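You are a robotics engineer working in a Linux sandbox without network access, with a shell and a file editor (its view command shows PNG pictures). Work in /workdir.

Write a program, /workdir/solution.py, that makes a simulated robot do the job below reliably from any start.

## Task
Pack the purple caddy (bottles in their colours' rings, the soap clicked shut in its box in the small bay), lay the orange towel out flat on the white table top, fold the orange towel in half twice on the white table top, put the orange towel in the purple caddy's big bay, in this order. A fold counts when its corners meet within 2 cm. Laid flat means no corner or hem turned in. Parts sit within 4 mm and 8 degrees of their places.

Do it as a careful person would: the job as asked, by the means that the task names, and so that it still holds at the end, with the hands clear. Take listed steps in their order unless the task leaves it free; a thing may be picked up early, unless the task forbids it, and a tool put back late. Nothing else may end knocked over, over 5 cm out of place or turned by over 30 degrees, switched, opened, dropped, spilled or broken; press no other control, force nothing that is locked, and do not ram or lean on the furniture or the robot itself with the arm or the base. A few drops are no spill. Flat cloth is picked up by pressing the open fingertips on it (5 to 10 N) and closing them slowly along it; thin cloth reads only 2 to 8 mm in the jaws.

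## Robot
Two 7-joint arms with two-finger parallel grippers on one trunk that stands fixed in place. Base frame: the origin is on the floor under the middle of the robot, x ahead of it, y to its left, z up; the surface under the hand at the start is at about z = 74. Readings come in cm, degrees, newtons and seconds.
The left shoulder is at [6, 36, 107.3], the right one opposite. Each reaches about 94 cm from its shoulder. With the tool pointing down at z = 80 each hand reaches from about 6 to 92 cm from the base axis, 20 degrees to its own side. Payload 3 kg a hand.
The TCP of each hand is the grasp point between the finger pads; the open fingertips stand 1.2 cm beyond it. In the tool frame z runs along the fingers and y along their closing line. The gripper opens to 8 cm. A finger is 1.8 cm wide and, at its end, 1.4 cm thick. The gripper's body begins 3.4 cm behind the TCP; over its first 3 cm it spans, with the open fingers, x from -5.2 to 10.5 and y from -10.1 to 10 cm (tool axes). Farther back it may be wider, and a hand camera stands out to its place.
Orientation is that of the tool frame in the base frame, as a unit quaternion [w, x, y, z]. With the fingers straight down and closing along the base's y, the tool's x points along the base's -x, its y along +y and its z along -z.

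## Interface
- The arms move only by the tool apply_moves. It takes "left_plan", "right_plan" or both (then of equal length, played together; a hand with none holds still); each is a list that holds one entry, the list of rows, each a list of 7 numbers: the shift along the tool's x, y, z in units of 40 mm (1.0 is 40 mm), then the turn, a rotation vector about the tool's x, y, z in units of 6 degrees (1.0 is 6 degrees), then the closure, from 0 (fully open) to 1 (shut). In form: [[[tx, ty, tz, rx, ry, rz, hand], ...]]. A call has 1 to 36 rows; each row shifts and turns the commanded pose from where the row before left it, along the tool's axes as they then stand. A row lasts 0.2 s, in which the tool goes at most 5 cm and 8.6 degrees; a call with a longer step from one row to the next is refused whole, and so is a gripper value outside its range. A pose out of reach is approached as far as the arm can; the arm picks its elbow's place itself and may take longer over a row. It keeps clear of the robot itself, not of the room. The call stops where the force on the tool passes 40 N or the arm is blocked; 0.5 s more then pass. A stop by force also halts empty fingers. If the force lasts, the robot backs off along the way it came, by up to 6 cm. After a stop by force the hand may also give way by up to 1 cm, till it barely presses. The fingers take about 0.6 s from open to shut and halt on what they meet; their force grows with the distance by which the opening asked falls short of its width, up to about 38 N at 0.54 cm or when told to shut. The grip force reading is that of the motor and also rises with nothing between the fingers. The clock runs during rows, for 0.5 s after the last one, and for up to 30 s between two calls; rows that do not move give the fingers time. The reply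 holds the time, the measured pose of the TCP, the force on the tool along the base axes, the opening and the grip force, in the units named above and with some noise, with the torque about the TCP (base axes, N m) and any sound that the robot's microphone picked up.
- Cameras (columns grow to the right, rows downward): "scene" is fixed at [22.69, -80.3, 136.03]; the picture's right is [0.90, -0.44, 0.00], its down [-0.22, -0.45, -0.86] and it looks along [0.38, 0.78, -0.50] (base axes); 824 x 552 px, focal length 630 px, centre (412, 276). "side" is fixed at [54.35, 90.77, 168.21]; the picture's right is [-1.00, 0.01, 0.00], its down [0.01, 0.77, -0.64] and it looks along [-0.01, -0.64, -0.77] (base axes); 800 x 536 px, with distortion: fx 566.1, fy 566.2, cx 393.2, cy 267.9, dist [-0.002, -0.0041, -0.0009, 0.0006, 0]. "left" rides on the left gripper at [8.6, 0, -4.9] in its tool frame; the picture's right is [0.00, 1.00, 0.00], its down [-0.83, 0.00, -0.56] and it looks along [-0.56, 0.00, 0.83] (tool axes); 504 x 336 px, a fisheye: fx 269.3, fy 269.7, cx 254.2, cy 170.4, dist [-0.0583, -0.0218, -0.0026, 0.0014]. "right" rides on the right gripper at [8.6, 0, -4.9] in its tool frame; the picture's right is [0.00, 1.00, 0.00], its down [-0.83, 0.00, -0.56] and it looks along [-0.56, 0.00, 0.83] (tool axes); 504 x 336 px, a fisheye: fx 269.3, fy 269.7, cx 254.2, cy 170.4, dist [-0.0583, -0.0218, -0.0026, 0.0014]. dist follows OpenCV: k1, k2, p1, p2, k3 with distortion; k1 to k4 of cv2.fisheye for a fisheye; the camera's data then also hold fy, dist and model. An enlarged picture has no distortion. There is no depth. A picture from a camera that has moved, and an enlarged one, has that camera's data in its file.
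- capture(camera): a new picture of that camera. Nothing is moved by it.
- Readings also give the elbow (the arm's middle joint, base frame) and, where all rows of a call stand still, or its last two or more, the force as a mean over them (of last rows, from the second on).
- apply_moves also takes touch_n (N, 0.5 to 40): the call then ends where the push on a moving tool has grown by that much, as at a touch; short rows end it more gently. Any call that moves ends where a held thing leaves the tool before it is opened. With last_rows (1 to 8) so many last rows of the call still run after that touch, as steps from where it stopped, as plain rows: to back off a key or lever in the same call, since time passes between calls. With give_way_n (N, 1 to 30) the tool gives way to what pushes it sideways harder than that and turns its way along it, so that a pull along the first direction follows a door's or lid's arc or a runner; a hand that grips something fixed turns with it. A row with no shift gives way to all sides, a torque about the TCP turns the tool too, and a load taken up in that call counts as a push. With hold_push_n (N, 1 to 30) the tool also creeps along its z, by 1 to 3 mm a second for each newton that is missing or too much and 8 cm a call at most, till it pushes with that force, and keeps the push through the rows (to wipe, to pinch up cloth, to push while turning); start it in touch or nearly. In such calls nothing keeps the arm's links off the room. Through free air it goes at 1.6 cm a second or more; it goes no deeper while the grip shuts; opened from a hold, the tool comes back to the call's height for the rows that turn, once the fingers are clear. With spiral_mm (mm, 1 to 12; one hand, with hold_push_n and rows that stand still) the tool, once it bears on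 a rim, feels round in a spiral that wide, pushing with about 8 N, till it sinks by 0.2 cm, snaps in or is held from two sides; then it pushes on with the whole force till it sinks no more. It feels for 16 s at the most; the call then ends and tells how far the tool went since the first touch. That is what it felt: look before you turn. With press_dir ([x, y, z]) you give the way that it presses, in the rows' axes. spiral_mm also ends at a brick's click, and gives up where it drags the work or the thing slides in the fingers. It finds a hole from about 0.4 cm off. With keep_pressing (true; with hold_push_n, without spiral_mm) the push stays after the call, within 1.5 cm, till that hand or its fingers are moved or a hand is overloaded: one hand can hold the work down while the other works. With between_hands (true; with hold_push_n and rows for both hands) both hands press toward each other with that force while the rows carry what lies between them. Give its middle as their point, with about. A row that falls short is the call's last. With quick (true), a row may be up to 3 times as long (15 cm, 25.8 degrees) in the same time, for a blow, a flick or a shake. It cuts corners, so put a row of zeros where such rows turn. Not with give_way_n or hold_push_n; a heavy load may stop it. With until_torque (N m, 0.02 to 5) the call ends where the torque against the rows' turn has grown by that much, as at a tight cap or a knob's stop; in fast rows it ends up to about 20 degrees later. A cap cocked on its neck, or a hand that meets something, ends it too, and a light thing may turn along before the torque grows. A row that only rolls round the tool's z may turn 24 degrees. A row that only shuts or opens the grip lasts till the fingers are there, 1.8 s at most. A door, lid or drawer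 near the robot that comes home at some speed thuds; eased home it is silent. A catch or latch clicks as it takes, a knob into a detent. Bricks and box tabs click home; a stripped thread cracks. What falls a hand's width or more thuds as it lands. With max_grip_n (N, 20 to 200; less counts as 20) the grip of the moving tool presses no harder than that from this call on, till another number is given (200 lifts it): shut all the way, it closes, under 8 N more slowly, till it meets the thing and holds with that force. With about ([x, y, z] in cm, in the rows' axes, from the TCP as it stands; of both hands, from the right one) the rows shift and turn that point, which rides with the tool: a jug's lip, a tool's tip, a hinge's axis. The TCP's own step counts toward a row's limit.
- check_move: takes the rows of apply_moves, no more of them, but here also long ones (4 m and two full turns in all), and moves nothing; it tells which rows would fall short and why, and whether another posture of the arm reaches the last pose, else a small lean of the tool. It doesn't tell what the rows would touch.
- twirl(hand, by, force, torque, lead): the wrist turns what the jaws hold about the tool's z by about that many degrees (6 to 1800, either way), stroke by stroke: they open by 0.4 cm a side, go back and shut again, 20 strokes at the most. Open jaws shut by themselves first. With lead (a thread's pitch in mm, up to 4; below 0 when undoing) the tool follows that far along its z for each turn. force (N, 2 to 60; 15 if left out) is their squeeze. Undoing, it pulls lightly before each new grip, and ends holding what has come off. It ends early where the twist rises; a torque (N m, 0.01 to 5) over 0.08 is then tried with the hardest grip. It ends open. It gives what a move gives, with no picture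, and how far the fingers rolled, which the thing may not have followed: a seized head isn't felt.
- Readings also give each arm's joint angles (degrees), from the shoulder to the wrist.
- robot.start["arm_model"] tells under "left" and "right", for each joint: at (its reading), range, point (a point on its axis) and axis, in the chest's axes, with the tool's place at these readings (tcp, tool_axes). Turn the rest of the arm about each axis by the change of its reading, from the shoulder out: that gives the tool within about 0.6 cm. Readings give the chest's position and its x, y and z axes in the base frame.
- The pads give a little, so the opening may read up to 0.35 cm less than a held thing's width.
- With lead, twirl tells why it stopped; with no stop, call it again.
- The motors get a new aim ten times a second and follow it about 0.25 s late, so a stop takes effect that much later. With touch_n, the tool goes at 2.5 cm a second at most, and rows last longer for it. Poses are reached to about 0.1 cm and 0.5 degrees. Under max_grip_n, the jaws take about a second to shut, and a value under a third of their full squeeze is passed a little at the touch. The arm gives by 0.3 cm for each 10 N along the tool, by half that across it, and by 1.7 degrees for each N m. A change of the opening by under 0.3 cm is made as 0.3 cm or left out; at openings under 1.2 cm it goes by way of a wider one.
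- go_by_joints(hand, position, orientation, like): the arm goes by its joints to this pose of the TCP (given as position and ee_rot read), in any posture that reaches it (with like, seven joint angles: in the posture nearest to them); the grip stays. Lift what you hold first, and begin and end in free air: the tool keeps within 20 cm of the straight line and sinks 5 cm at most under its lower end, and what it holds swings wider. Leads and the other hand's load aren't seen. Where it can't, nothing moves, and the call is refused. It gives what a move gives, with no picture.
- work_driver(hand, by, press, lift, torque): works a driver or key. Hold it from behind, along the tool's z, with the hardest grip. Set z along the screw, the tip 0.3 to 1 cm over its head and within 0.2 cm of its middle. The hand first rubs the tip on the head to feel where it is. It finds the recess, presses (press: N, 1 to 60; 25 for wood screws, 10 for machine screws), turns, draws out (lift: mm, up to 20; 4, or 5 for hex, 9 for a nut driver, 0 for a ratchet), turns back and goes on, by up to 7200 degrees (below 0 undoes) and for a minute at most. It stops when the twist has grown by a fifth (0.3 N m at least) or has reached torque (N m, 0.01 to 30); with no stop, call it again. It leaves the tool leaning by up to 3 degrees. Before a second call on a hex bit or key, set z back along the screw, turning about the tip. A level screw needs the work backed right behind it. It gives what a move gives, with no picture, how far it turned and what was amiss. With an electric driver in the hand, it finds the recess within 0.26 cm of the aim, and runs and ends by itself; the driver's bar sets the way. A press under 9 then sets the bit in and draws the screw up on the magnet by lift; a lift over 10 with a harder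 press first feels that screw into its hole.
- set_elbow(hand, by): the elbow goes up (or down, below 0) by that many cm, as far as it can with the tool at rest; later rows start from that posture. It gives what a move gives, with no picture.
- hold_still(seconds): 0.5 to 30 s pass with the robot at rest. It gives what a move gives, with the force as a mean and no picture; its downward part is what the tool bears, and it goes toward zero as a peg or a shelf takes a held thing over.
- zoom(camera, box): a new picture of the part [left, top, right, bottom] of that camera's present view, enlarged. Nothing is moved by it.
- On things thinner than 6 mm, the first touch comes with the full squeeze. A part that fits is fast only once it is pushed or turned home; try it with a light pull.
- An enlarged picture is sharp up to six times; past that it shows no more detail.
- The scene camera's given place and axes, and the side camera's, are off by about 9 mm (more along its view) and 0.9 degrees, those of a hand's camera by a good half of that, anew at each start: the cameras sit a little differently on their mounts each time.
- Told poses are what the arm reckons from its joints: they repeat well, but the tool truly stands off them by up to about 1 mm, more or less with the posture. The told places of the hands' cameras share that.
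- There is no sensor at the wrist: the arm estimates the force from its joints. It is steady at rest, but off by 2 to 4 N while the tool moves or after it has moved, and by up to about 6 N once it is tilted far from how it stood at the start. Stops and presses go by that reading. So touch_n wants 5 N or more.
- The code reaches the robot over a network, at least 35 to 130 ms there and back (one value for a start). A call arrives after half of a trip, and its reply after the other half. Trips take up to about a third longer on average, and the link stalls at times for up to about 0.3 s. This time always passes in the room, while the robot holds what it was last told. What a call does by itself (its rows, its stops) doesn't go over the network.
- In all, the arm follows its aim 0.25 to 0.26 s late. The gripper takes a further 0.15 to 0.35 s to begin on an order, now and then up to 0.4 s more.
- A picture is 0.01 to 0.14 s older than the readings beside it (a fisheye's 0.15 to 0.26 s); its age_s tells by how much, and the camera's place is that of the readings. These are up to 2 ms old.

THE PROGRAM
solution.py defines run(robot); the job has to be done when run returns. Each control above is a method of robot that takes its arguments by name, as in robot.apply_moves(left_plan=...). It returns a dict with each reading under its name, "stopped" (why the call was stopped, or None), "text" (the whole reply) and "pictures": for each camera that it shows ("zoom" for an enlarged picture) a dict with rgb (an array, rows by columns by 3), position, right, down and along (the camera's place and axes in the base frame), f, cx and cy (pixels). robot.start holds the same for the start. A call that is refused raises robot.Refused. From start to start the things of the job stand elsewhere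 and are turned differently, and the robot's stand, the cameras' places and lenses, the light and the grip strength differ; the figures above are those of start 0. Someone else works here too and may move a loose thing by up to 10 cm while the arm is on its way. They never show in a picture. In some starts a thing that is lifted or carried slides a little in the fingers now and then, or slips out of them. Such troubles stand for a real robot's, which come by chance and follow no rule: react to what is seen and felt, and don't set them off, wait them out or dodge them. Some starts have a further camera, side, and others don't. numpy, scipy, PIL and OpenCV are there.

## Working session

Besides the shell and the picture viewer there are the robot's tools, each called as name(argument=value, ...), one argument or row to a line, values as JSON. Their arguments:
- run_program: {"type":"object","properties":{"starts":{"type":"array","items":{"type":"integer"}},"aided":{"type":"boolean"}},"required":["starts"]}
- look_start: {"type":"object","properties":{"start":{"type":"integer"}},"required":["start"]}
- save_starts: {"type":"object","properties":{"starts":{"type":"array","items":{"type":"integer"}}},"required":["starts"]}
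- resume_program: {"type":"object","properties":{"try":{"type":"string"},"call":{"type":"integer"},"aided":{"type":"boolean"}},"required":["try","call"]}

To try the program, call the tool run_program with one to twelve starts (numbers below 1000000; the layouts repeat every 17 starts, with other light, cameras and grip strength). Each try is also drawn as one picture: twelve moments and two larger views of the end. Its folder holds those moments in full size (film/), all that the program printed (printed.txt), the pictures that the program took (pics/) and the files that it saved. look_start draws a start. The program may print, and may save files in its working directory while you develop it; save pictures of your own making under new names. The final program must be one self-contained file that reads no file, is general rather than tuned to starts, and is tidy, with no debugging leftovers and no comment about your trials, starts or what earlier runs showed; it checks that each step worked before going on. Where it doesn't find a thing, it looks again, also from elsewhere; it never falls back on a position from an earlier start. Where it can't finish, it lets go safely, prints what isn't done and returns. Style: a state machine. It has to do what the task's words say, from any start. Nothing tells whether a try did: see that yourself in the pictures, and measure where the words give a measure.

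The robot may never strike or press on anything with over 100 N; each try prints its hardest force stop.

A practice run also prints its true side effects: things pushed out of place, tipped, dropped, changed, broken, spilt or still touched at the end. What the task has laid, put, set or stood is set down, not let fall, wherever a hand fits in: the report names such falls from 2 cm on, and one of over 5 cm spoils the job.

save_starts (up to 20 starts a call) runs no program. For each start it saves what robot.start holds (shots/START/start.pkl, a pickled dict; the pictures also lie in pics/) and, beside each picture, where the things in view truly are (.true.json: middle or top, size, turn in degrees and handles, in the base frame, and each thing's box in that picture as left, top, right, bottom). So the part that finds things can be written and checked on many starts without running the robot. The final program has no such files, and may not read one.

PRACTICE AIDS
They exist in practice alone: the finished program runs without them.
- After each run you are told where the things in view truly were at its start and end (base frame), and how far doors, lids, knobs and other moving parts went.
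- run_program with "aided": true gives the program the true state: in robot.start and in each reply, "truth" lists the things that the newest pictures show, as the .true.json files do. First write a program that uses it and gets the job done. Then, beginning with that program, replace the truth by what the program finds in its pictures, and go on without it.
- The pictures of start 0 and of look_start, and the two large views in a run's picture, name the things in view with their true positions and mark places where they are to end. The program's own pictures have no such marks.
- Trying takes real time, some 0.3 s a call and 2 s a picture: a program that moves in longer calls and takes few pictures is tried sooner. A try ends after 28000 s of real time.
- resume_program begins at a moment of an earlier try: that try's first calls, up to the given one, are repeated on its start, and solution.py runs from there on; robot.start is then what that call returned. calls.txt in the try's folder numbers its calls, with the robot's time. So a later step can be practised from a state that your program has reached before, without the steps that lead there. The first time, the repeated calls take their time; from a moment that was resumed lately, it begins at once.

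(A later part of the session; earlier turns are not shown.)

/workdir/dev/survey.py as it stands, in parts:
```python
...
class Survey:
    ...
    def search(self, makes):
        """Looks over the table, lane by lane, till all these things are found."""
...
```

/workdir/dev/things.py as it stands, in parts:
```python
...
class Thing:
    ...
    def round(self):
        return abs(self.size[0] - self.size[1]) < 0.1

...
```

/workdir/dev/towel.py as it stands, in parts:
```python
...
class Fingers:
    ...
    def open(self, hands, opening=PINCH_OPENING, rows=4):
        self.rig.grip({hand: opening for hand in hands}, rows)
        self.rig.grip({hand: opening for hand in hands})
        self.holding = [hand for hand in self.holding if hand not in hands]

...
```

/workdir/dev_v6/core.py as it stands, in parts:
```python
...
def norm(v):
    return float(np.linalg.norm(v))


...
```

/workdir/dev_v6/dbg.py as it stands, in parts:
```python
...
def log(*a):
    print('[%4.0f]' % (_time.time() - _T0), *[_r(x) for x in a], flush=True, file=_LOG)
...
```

```bash
cd /workdir; cat > stw.py <<'E'
import sys,glob,re,numpy as np
sp=lambda c:max(np.linalg.norm(a[:2]-b[:2]) for a in c for b in c)
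for r in sys.argv[1:]:
  for d in sorted(glob.glob(f'runs/{r}_start*')):
    try: L=open(d+'/log.txt').read().splitlines()
    except Exception: continue
    b=None; w=[]
    def out(res):
        o=b[np.argsort(b[:,2])]
        print(d[5:], 'Db %.2f'%(tcp[1]-o[0,1]+1.32), 'y',np.round(o[1:,1]-o[0,1],1).tolist(),'x',np.round(o[1:,0]-o[0,0],1).tolist(),'ax %.1f'%(tcp[0]-o[0,0]),'w',w,'%.1f ->'%sp(b),res)
    for l in L:
        l=l[7:].strip()
        if l.startswith('NOW before'): b=np.array(eval(re.search(r'(\[\[.*\]\])',l)[1])); w=[]; tcp=None
        if b is not None and sp(b)<6:
            if l.startswith('pinched') and ' r [' in l: tcp=np.array(eval(re.search(r' r (\[.*?\])',l)[1])); w=[float(re.search(r' w(\S+)',l)[1])]
            if l.startswith('over the bay') and tcp is not None: w.append(float(re.search(r' w(\S+)',l)[1]))
            if l.startswith('TRUE stowed') and tcp is not None:
                c=np.array(eval(re.search(r'(\[\[.*\]\])',l)[1])); o=c[np.argsort(b[:,2])]
                out('%.1f %s'%(sp(c),np.round(o[1:,:2]-o[0,:2],1).tolist())); b=None
            elif 'SETBACK' in l and tcp is not None: out(l[:110]); b=None
E
python3 stw.py 112 116 117 118 126
```

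```text
112_start77 Db 7.45 y [-0.7, -0.3, 0.7] x [0.1, 0.3, 1.0] ax 5.5 w [1.42, 1.25] 1.7 -> 1.2 [[1.1, 0.0], [0.2, -0.3], [-0.1, -0.1]]
112_start80 Db 7.48 y [-0.5, -0.2, 0.2] x [-0.3, -0.4, 0.9] ax 5.6 w [1.4, 1.26] 1.4 -> 2.6 [[1.6, 0.3], [1.8, 1.0], [1.8, 1.9]]
112_start82 Db 7.01 y [-0.6, -0.4, 0.0] x [0.0, -0.4, 0.7] ax 5.7 w [1.29] 1.2 -> SETBACK Setback("the jaws read 1.29 cm round the towel's end") 958.8 l [31.99, 50.2, 108.0] F[1.1, -0.4, 0.5] 
112_start82 Db 5.73 y [-1.1, -1.1, -0.8] x [0.6, 0.0, 0.7] ax 5.9 w [1.26] 1.3 -> SETBACK Setback("the jaws read 1.26 cm round the towel's end") 996.5 l [31.98, 50.26, 108.03] F[2.2, -0.1, 0.8
112_start82 Db 5.69 y [-1.7, -1.8, -1.6] x [0.3, 0.1, 0.7] ax 6.5 w [1.39, 1.33] 1.8 -> 1.8 [[1.3, 1.2], [1.4, 0.8], [1.3, 1.1]]
112_start83 Db 6.99 y [-0.9, -0.7, -0.3] x [-0.1, 0.5, 0.7] ax 5.9 w [1.54, 1.39] 1.0 -> 0.9 [[0.7, 0.3], [0.3, 0.8], [0.1, 0.4]]
112_start86 Db 6.77 y [-0.9, -0.5, -0.2] x [0.0, -0.7, -0.1] ax 5.7 w [1.22] 0.9 -> SETBACK Setback("the jaws read 1.22 cm round the towel's end") 988.5 l [32.0, 42.03, 107.99] F[0.5, 1.8, -0.5]
112_start86 Db 8.54 y [0.4, -0.1, 0.8] x [-0.3, 0.8, 0.1] ax 4.8 w [1.36, 1.22] 1.2 -> 3.9 [[3.4, 0.3], [3.6, 1.6], [3.1, 0.9]]
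112_start88 Db 7.34 y [-0.4, -0.2, 0.5] x [-0.1, 0.1, 0.2] ax 5.6 w [1.34, 1.17] 0.9 -> 0.6 [[0.2, -0.3], [0.1, 0.0], [-0.4, -0.3]]
112_start90 Db 6.68 y [-0.9, -0.7, 0.0] x [0.2, 0.5, 1.1] ax 5.8 w [1.18] 1.3 -> SETBACK Setback("the jaws read 1.18 cm round the towel's end") 1019.0 l [32.01, 41.98, 107.95] F[-1.1, 0.9, 1.
112_start90 Db 6.15 y [-0.9, -0.6, -0.2] x [1.1, 1.4, 0.5] ax 5.5 w [1.27] 1.5 -> SETBACK Setback("the jaws read 1.27 cm round the towel's end") 1057.9 l [31.97, 42.0, 107.96] F[-0.6, -0.9, 0.
112_start90 Db 5.77 y [-1.4, -1.4, -1.1] x [0.7, 0.7, 0.4] ax 5.8 w [1.27] 1.6 -> SETBACK Setback("the jaws read 1.27 cm round the towel's end") 1096.7 l [31.95, 41.97, 107.93] F[-0.9, -1.0, 1
112_start90 Db 5.73 y [-1.1, -1.1, -1.1] x [0.3, 0.4, 0.6] ax 5.9 w [1.43, 1.33] 1.3 -> 1.4 [[1.2, 0.7], [1.0, 0.6], [0.7, 0.4]]
112_start92 Db 7.11 y [-1.0, 0.3, 0.3] x [0.2, -0.3, 2.3] ax 5.9 w [1.43, 1.33] 2.6 -> 2.5 [[1.6, 0.2], [0.4, 0.2], [0.3, 2.3]]
112_start93 Db 6.95 y [-0.5, -0.4, 0.0] x [-0.1, -0.2, -0.2] ax 5.5 w [1.49, 1.22] 0.5 -> 15.4 [[15.4, -0.2], [15.4, -0.7], [14.7, -1.9]]
116_start10 Db 7.24 y [-0.5, -0.3, 0.1] x [-0.2, -0.9, -0.5] ax 5.2 w [1.48, 1.25] 0.9 -> 1.2 [[1.2, -0.1], [0.8, -0.8], [0.6, -0.7]]
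117_start10 Db 7.26 y [-0.5, -0.3, 0.1] x [-0.2, -0.9, -0.6] ax 5.2 w [1.44, 1.25] 0.9 -> 1.4 [[1.4, -0.2], [1.2, -0.7], [0.9, -0.8]]
118_start101 Db 8.00 y [-0.2, -0.3, 0.1] x [-0.2, -0.1, -0.3] ax 5.2 w [1.84] 0.4 -> SETBACK Setback("the jaws read 1.84 cm round the towel's end") 1183.4 l [31.98, 45.03, 108.02] F[-1.8, 1.6, 0.
118_start101 Db 3.77 y [-2.0, 0.3, -2.2] x [0.0, -0.3, -0.2] ax 5.6 w [1.73] 2.5 -> SETBACK Setback("the jaws read 1.73 cm round the towel's end") 1223.7 l [31.96, 45.04, 108.02] F[-1.4, 2.4, 0.
118_start101 Db 3.59 y [0.8, -2.3, -2.1] x [-0.3, 0.3, -0.1] ax 5.7 w [1.81] 3.2 -> SETBACK Setback("the jaws read 1.81 cm round the towel's end") 1263.4 l [32.0, 45.06, 107.96] F[1.1, 2.8, 1.9]
118_start101 Db 2.89 y [0.5, -2.6, -2.3] x [-0.4, 0.1, -0.4] ax 5.6 w [1.81] 3.1 -> SETBACK Setback("the jaws read 1.81 cm round the towel's end") 1303.8 l [31.96, 45.1, 108.02] F[0.1, 4.0, 0.7]
118_start101 Db 3.18 y [0.5, -2.3, -1.9] x [-0.2, 0.5, -0.2] ax 5.8 w [1.46, 1.22] 2.9 -> 3.4 [[-2.8, -1.9], [-0.7, -0.2], [-0.8, -1.2]]
118_start102 Db 7.01 y [-0.6, -0.3, 0.5] x [0.2, -0.6, 0.2] ax 5.7 w [1.29, 1.06] 1.1 -> 2.4 [[1.2, 2.1], [0.7, 0.5], [0.3, 0.6]]
118_start104 Db 7.87 y [-0.1, 0.3, 1.3] x [-0.1, -0.6, 0.4] ax 5.5 w [1.75] 1.5 -> SETBACK Setback("the jaws read 1.75 cm round the towel's end") 911.5 l [32.05, 45.17, 108.05] F[-0.6, 0.9, 0.0
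118_start104 Db 3.27 y [-3.9, -3.7, -2.7] x [-0.3, -0.7, -0.6] ax 4.9 w [1.58, 1.39] 3.9 -> 1.3 [[0.5, -0.2], [0.6, -1.1], [0.4, -1.2]]
118_start105 Db 6.83 y [-0.2, -0.1, 0.5] x [0.0, -0.6, -0.4] ax 6.0 w [1.72] 0.8 -> SETBACK Setback("the jaws read 1.72 cm round the towel's end") 1017.7 l [31.96, 42.03, 107.98] F[-0.2, 1.3, 1.
118_start105 Db 5.13 y [-1.0, -0.7, -0.3] x [-1.3, -1.9, -1.8] ax 4.4 w [1.38, 1.21] 2.0 -> 1.4 [[1.2, 0.3], [0.3, -0.5], [0.1, -0.6]]
118_start210 Db 7.90 y [0.1, 0.3, 0.9] x [-0.3, -0.1, -0.2] ax 5.6 w [1.45, 0.99] 0.9 -> 10.3 [[9.8, 3.3], [9.7, 0.9], [10.1, -0.3]]
118_start94 Db 7.10 y [0.0, 0.2, 0.8] x [-0.5, -0.9, -0.2] ax 5.5 w [1.5, 1.35] 0.9 -> 2.6 [[0.0, 1.0], [-0.1, 0.1], [-2.0, -0.6]]
118_start95 Db 7.61 y [-0.1, 0.1, 0.9] x [-0.2, -0.5, -0.3] ax 5.4 w [1.32, 1.14] 1.0 -> 18.2 [[13.1, -12.2], [13.0, -12.7], [12.1, -13.3]]
118_start96 Db 7.28 y [-0.2, 0.0, 1.3] x [-0.4, -0.5, -0.2] ax 5.5 w [1.51, 1.4] 1.5 -> 2.3 [[0.4, 0.0], [0.6, -0.9], [-1.2, -1.7]]
118_start97 Db 7.28 y [0.0, -0.1, 0.5] x [-0.4, 0.1, -0.2] ax 5.5 w [1.33, 1.18] 0.7 -> 2.6 [[-1.0, -1.3], [0.1, -1.7], [-0.2, -2.6]]
118_start99 Db 7.92 y [-0.2, 0.0, 0.9] x [-0.2, -0.4, -0.4] ax 5.4 w [1.53, 1.34] 1.1 -> 2.2 [[0.7, -0.2], [2.2, 0.1], [2.2, 0.3]]
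126_start100 Db 6.46 y [-0.2, 0.2, 2.4] x [-0.2, 0.5, 0.4] ax 3.9 w [1.54, 1.34] 2.7 -> 3.4 [[-1.8, -1.3], [-1.5, 0.0], [-3.3, -0.8]]
126_start106 Db 6.99 y [-0.5, -0.1, 0.6] x [-0.4, -0.1, 0.5] ax 4.0 w [1.4, 1.18] 1.4 -> 1.4 [[0.6, -0.4], [1.1, 0.3], [1.3, 0.5]]
126_start108 Db 7.19 y [0.2, 1.0, 2.3] x [-0.3, 0.1, 0.0] ax 4.0 w [1.36, 1.12] 2.3 -> 3.1 [[2.5, -0.8], [3.1, -0.2], [2.8, -0.7]]
126_start109 Db 7.23 y [-0.2, 0.0, 1.2] x [-0.7, -0.9, -0.9] ax 3.8 w [1.25, 1.12] 1.5 -> 3.3 [[0.8, -1.1], [1.0, -2.3], [0.1, -3.3]]
126_start110 Db 6.94 y [-0.2, 0.0, 0.7] x [-0.3, -0.7, -0.8] ax 3.8 w [1.32, 1.2] 1.1 -> 1.2 [[0.9, 0.1], [0.3, -0.3], [-0.1, -0.5]]
126_start111 Db 7.21 y [0.0, 0.2, 1.0] x [-0.1, -0.3, -0.3] ax 3.9 w [1.24, 1.12] 1.0 -> 3.0 [[-0.1, -1.4], [1.4, -1.6], [1.9, -2.3]]
126_start112 Db 7.20 y [0.0, -0.2, 1.0] x [0.0, -0.8, -0.6] ax 3.7 w [1.29, 1.12] 1.2 -> 3.4 [[3.0, -0.8], [3.0, -1.7], [2.4, -1.9]]
126_start113 Db 7.00 y [-0.1, 0.3, 1.2] x [0.0, -0.5, -0.6] ax 3.9 w [1.44, 1.29] 1.4 -> 1.3 [[1.2, 0.4], [1.0, -0.1], [0.7, -0.5]]
126_start114 Db 6.98 y [-0.3, 0.0, 0.6] x [-0.2, -0.4, -0.5] ax 3.8 w [1.38, 1.25] 0.9 -> 1.3 [[1.2, 0.1], [0.5, -0.2], [0.2, -0.8]]
126_start115 Db 7.76 y [0.3, 0.6, 1.1] x [-0.2, -0.1, 0.9] ax 3.8 w [1.46, 1.27] 1.4 -> 1.1 [[1.1, -0.1], [0.8, 0.2], [0.8, 0.6]]
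126_start116 Db 7.17 y [0.1, 0.4, 1.6] x [-0.3, -0.3, 0.0] ax 3.9 w [1.38, 1.27] 1.6 -> 1.4 [[0.8, 0.1], [1.2, 0.0], [1.2, 0.7]]
```

```bash
cd /workdir; sed -n 275,330p dev/towel.py; for d in runs/112_start* runs/118_start*; do echo "== $d: $(grep -E 'STATE|SETBACK' $d/log.txt | sed -n '/JUDGE_TOWEL/,$p' | sed -E 's/^\[ *([0-9]+)\] STATE ([A-Z]{3})[A-Z_]* .*/\2/; s/^\[ *([0-9]+)\] SETBACK.*/!\1/' | grep -v JUD | tr '\n' ' ') end $(tail -1 $d/log.txt | cut -c1-6)"; done
```

```text
        for tries_left in (2, 1, 0) if options else ():
            hand, tip = min(options, key=doubt)
            options = [option for option in options if norm(option[1].p - tip.p) > 8.0]
            fingers.travel({OTHER[hand]: fingers.aside(OTHER[hand])})
            self.take({hand: tip}, turns)
            if self.rig.width(hand) < BUNCH or not (options and tries_left):
                return
            fingers.open([hand])
            fingers.lift_off([hand])

    def abandon(self):
        """Sets the towel down, to be taken by another tip."""
        self.bunch = self.fingers.set_down()

    def trail(self):
        """Draws the towel over the table with one hand and takes the trailing corner with the other."""
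        fingers, holder, self.way = self.fingers, self.fingers.holding[0], None
        free, (start, way) = OTHER[holder], fingers.draw(TRAILING)
        fingers.travel({free: Pose(at(start - 2.0 * way, 100.0), heading(way))})
        tips = sorted(fingers.look(free).tips(), key=lambda tip: tip.p @ way + 20.0 * tip.fill)
        spans = [(self.rig.aim[holder].p[:2] - tip.p) @ way for tip in tips]
        log('   trailing', [(tip.p, tip.fill) for tip in tips], spans)  # DBG
        for tip, span in zip(tips, spans):
            if span > max(LEAST_SPAN, spans[0] - 5.0) and self.pose_for(free, tip):
                return self.take({free: tip})
        self.abandon()

    def abreast(self, x, z, gap):
        """Both hands over the site, facing each other."""
        y = self.fingers.site[1]
        return {hand: leaned_out(hand, [x, y + SIDE[hand] * gap / 2, z], -90.0 * SIDE[hand], 1.0) for hand in HANDS}

    def gap(self):
        return norm(self.rig.aim["left"].p - self.rig.aim["right"].p)

    def stretch(self, way):
        """Lifts the towel to where its laying begins and draws it taut; returns how far the hands are apart then."""
        rig, fingers = self.rig, self.fingers
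        x = fingers.site[0] + TOWEL_WIDTH / 2 - way * 16.0
        lifted = {hand: rig.aim[hand].raised(8.0).moved(1.5 * unit(rig.aim[OTHER[hand]].p - rig.aim[hand].p)) for hand in HANDS}
        fingers.carry([lifted, self.abreast(x, TWO_HAND_HANG, np.clip(self.gap() - 5.0, 20.0, 32.0))])
        for hand in HANDS:
            rig.untwist(hand, 12.0)
        rig.move(self.abreast(x, TWO_HAND_HANG, DIAGONAL_GAP + 1.5), 0.5, touch_n=6.0)
        st(rig, f'stretched {self.gap():.1f}')  # DBG
        fingers.check_hold()
        return self.gap()

    def lay(self, way, drop):
        """Draws the hanging towel on to the site, away from the robot or toward it, on a slope that keeps its corners out."""
        middle, gap = self.fingers.site[0] + TOWEL_WIDTH / 2, min(self.gap() - 1.0, 44.0)
        stations = [self.abreast(middle + way * far, TABLE_Z + height, gap)
                    for far, height in ((-17.0, drop + 8.0), (-19.0, drop + 3.0), (-5.0, drop - 6.0), (10.5, 3.1))]
        self.fingers.carry(stations[:2], 2.0)
        self.rig.wait(1.5)
        self.fingers.carry(stations[2:], 2.0)
== runs/112_start77: SPR SPR SPR SPR SPR SPR SPR SPR SPR SPR SPR SPR SMO SMO FOL FOL STO CHE  end [1661]
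== runs/112_start78: SPR SPR SPR SPR SMO FOL FOL !871 REG SPR SPR SPR SPR SPR SPR SPR SPR SPR SPR SPR SPR SPR SPR SPR SPR SPR SPR SPR SPR SPR SPR SPR SPR SPR GIV  end [2452]
== runs/112_start80: SPR SPR SPR SPR SPR SPR SPR SPR SPR SPR SPR SPR SPR SPR SPR SPR SMO FOL FOL STO CHE  end [1899]
== runs/112_start82: SPR SPR SPR SPR SPR SPR SMO FOL FOL STO !1184 REG STO !1233 REG STO CHE  end [1343]
== runs/112_start83: SPR SPR SPR SPR SPR SPR SPR SPR SPR SPR SMO SMO SMO SPR SPR SMO FOL FOL STO CHE  end [1410]
== runs/112_start85: SPR SPR SPR SPR SPR SPR SPR SPR SMO FOL FOL !1167 REG SPR SPR SPR SPR SPR SPR SPR SPR SPR SPR SPR SPR SPR SPR SPR SPR SMO SMO SMO FOL GIV  end [2424]
== runs/112_start86: SPR SPR SPR SPR SPR !676 REG SPR SPR SPR SMO SMO FOL FOL STO !1267 REG STO CHE  end [1375]
== runs/112_start88: SPR SPR SPR SPR SPR SPR SPR SPR SPR SPR SPR SPR SPR SPR SMO FOL FOL STO CHE  end [1682]
== runs/112_start90: SPR SPR SPR SPR SPR !743 REG SPR SPR SPR SMO SMO FOL FOL STO !1366 REG STO !1414 REG STO !1460 REG STO CHE  end [1570]
== runs/112_start91: SPR SPR SPR SPR SPR SPR SPR SPR SPR SPR SPR SPR SPR SPR SPR SPR SPR SPR SMO FOL FOL !1654 REG FOL !1699 REG FOL !1777 REG SPR SPR SPR SPR SPR SPR SPR SPR SPR !2435 REG SPR SPR SPR SPR SPR SPR GIV  end [2865]
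== runs/112_start92: SPR SPR SPR SPR SPR SPR SPR SPR SMO FOL FOL STO CHE  end [1100]
== runs/112_start93: SPR SPR SPR SPR SPR SPR SMO FOL FOL STO CHE  end [1097]
== runs/118_start100:  end [ 745]
== runs/118_start101: SPR SPR SPR !697 REG SPR SPR SPR SPR SPR SMO FOL FOL !1372 REG FOL !1417 REG FOL !1466 REG FOL STO !1609 REG STO !1670 REG STO !1728 REG STO !1782 REG STO CHE  end [1896]
== runs/118_start102: SPR SPR SPR SPR !638 REG SPR SPR SPR SPR SPR SMO SMO SMO SPR SPR SPR SPR SMO FOL FOL STO CHE  end [1885]
== runs/118_start104: SPR SPR SPR SPR SPR SPR SMO FOL FOL STO !1320 REG STO CHE  end [1443]
== runs/118_start105: SPR SPR SPR SPR SPR SPR SMO SMO FOL FOL STO !1361 REG STO CHE  end [1478]
== runs/118_start210: SPR SPR SPR SPR SMO FOL FOL STO CHE  end [1037]
== runs/118_start94: SPR SPR SPR SPR SMO SMO FOL FOL STO CHE  end [1176]
== runs/118_start95: SPR SPR SPR SPR SPR SPR SMO FOL FOL !1141 REG SPR SPR SPR SPR SPR SPR SPR SPR SPR SPR SPR SPR SMO FOL FOL STO CHE  end [2216]
== runs/118_start96: SPR SPR SPR SPR SPR SPR SPR SPR SPR SPR !1204 REG SPR SPR SPR SMO SMO FOL FOL STO CHE  end [1939]
== runs/118_start97: SPR SPR SPR SPR SPR SPR SMO FOL FOL !1250 REG SPR SPR SPR SPR SPR SPR SPR SPR SPR SPR SPR SPR SPR SPR SPR SPR SPR SPR SPR SPR SPR SPR SPR SPR SPR SPR SMO SMO FOL FOL STO CHE  end [3515]
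== runs/118_start98: SPR SPR SPR SPR SPR SPR SPR SPR SPR SPR SMO SMO FOL FOL !1246 REG SPR SPR SPR SPR SPR SPR SPR SPR SPR SPR SPR SPR SMO SMO FOL FOL !2446 REG SPR SPR SPR SPR SPR SPR SPR SPR SPR SPR SPR SPR SMO FOL FOL GIV  end [3344]
== runs/118_start99: SPR SPR SPR SPR SMO FOL FOL !942 REG SPR SPR SPR SPR SPR SPR SPR SPR SMO FOL FOL !1655 REG SPR SPR SPR SPR SPR SPR SPR SPR SPR SPR SMO SMO FOL FOL STO CHE  end [2791]
```

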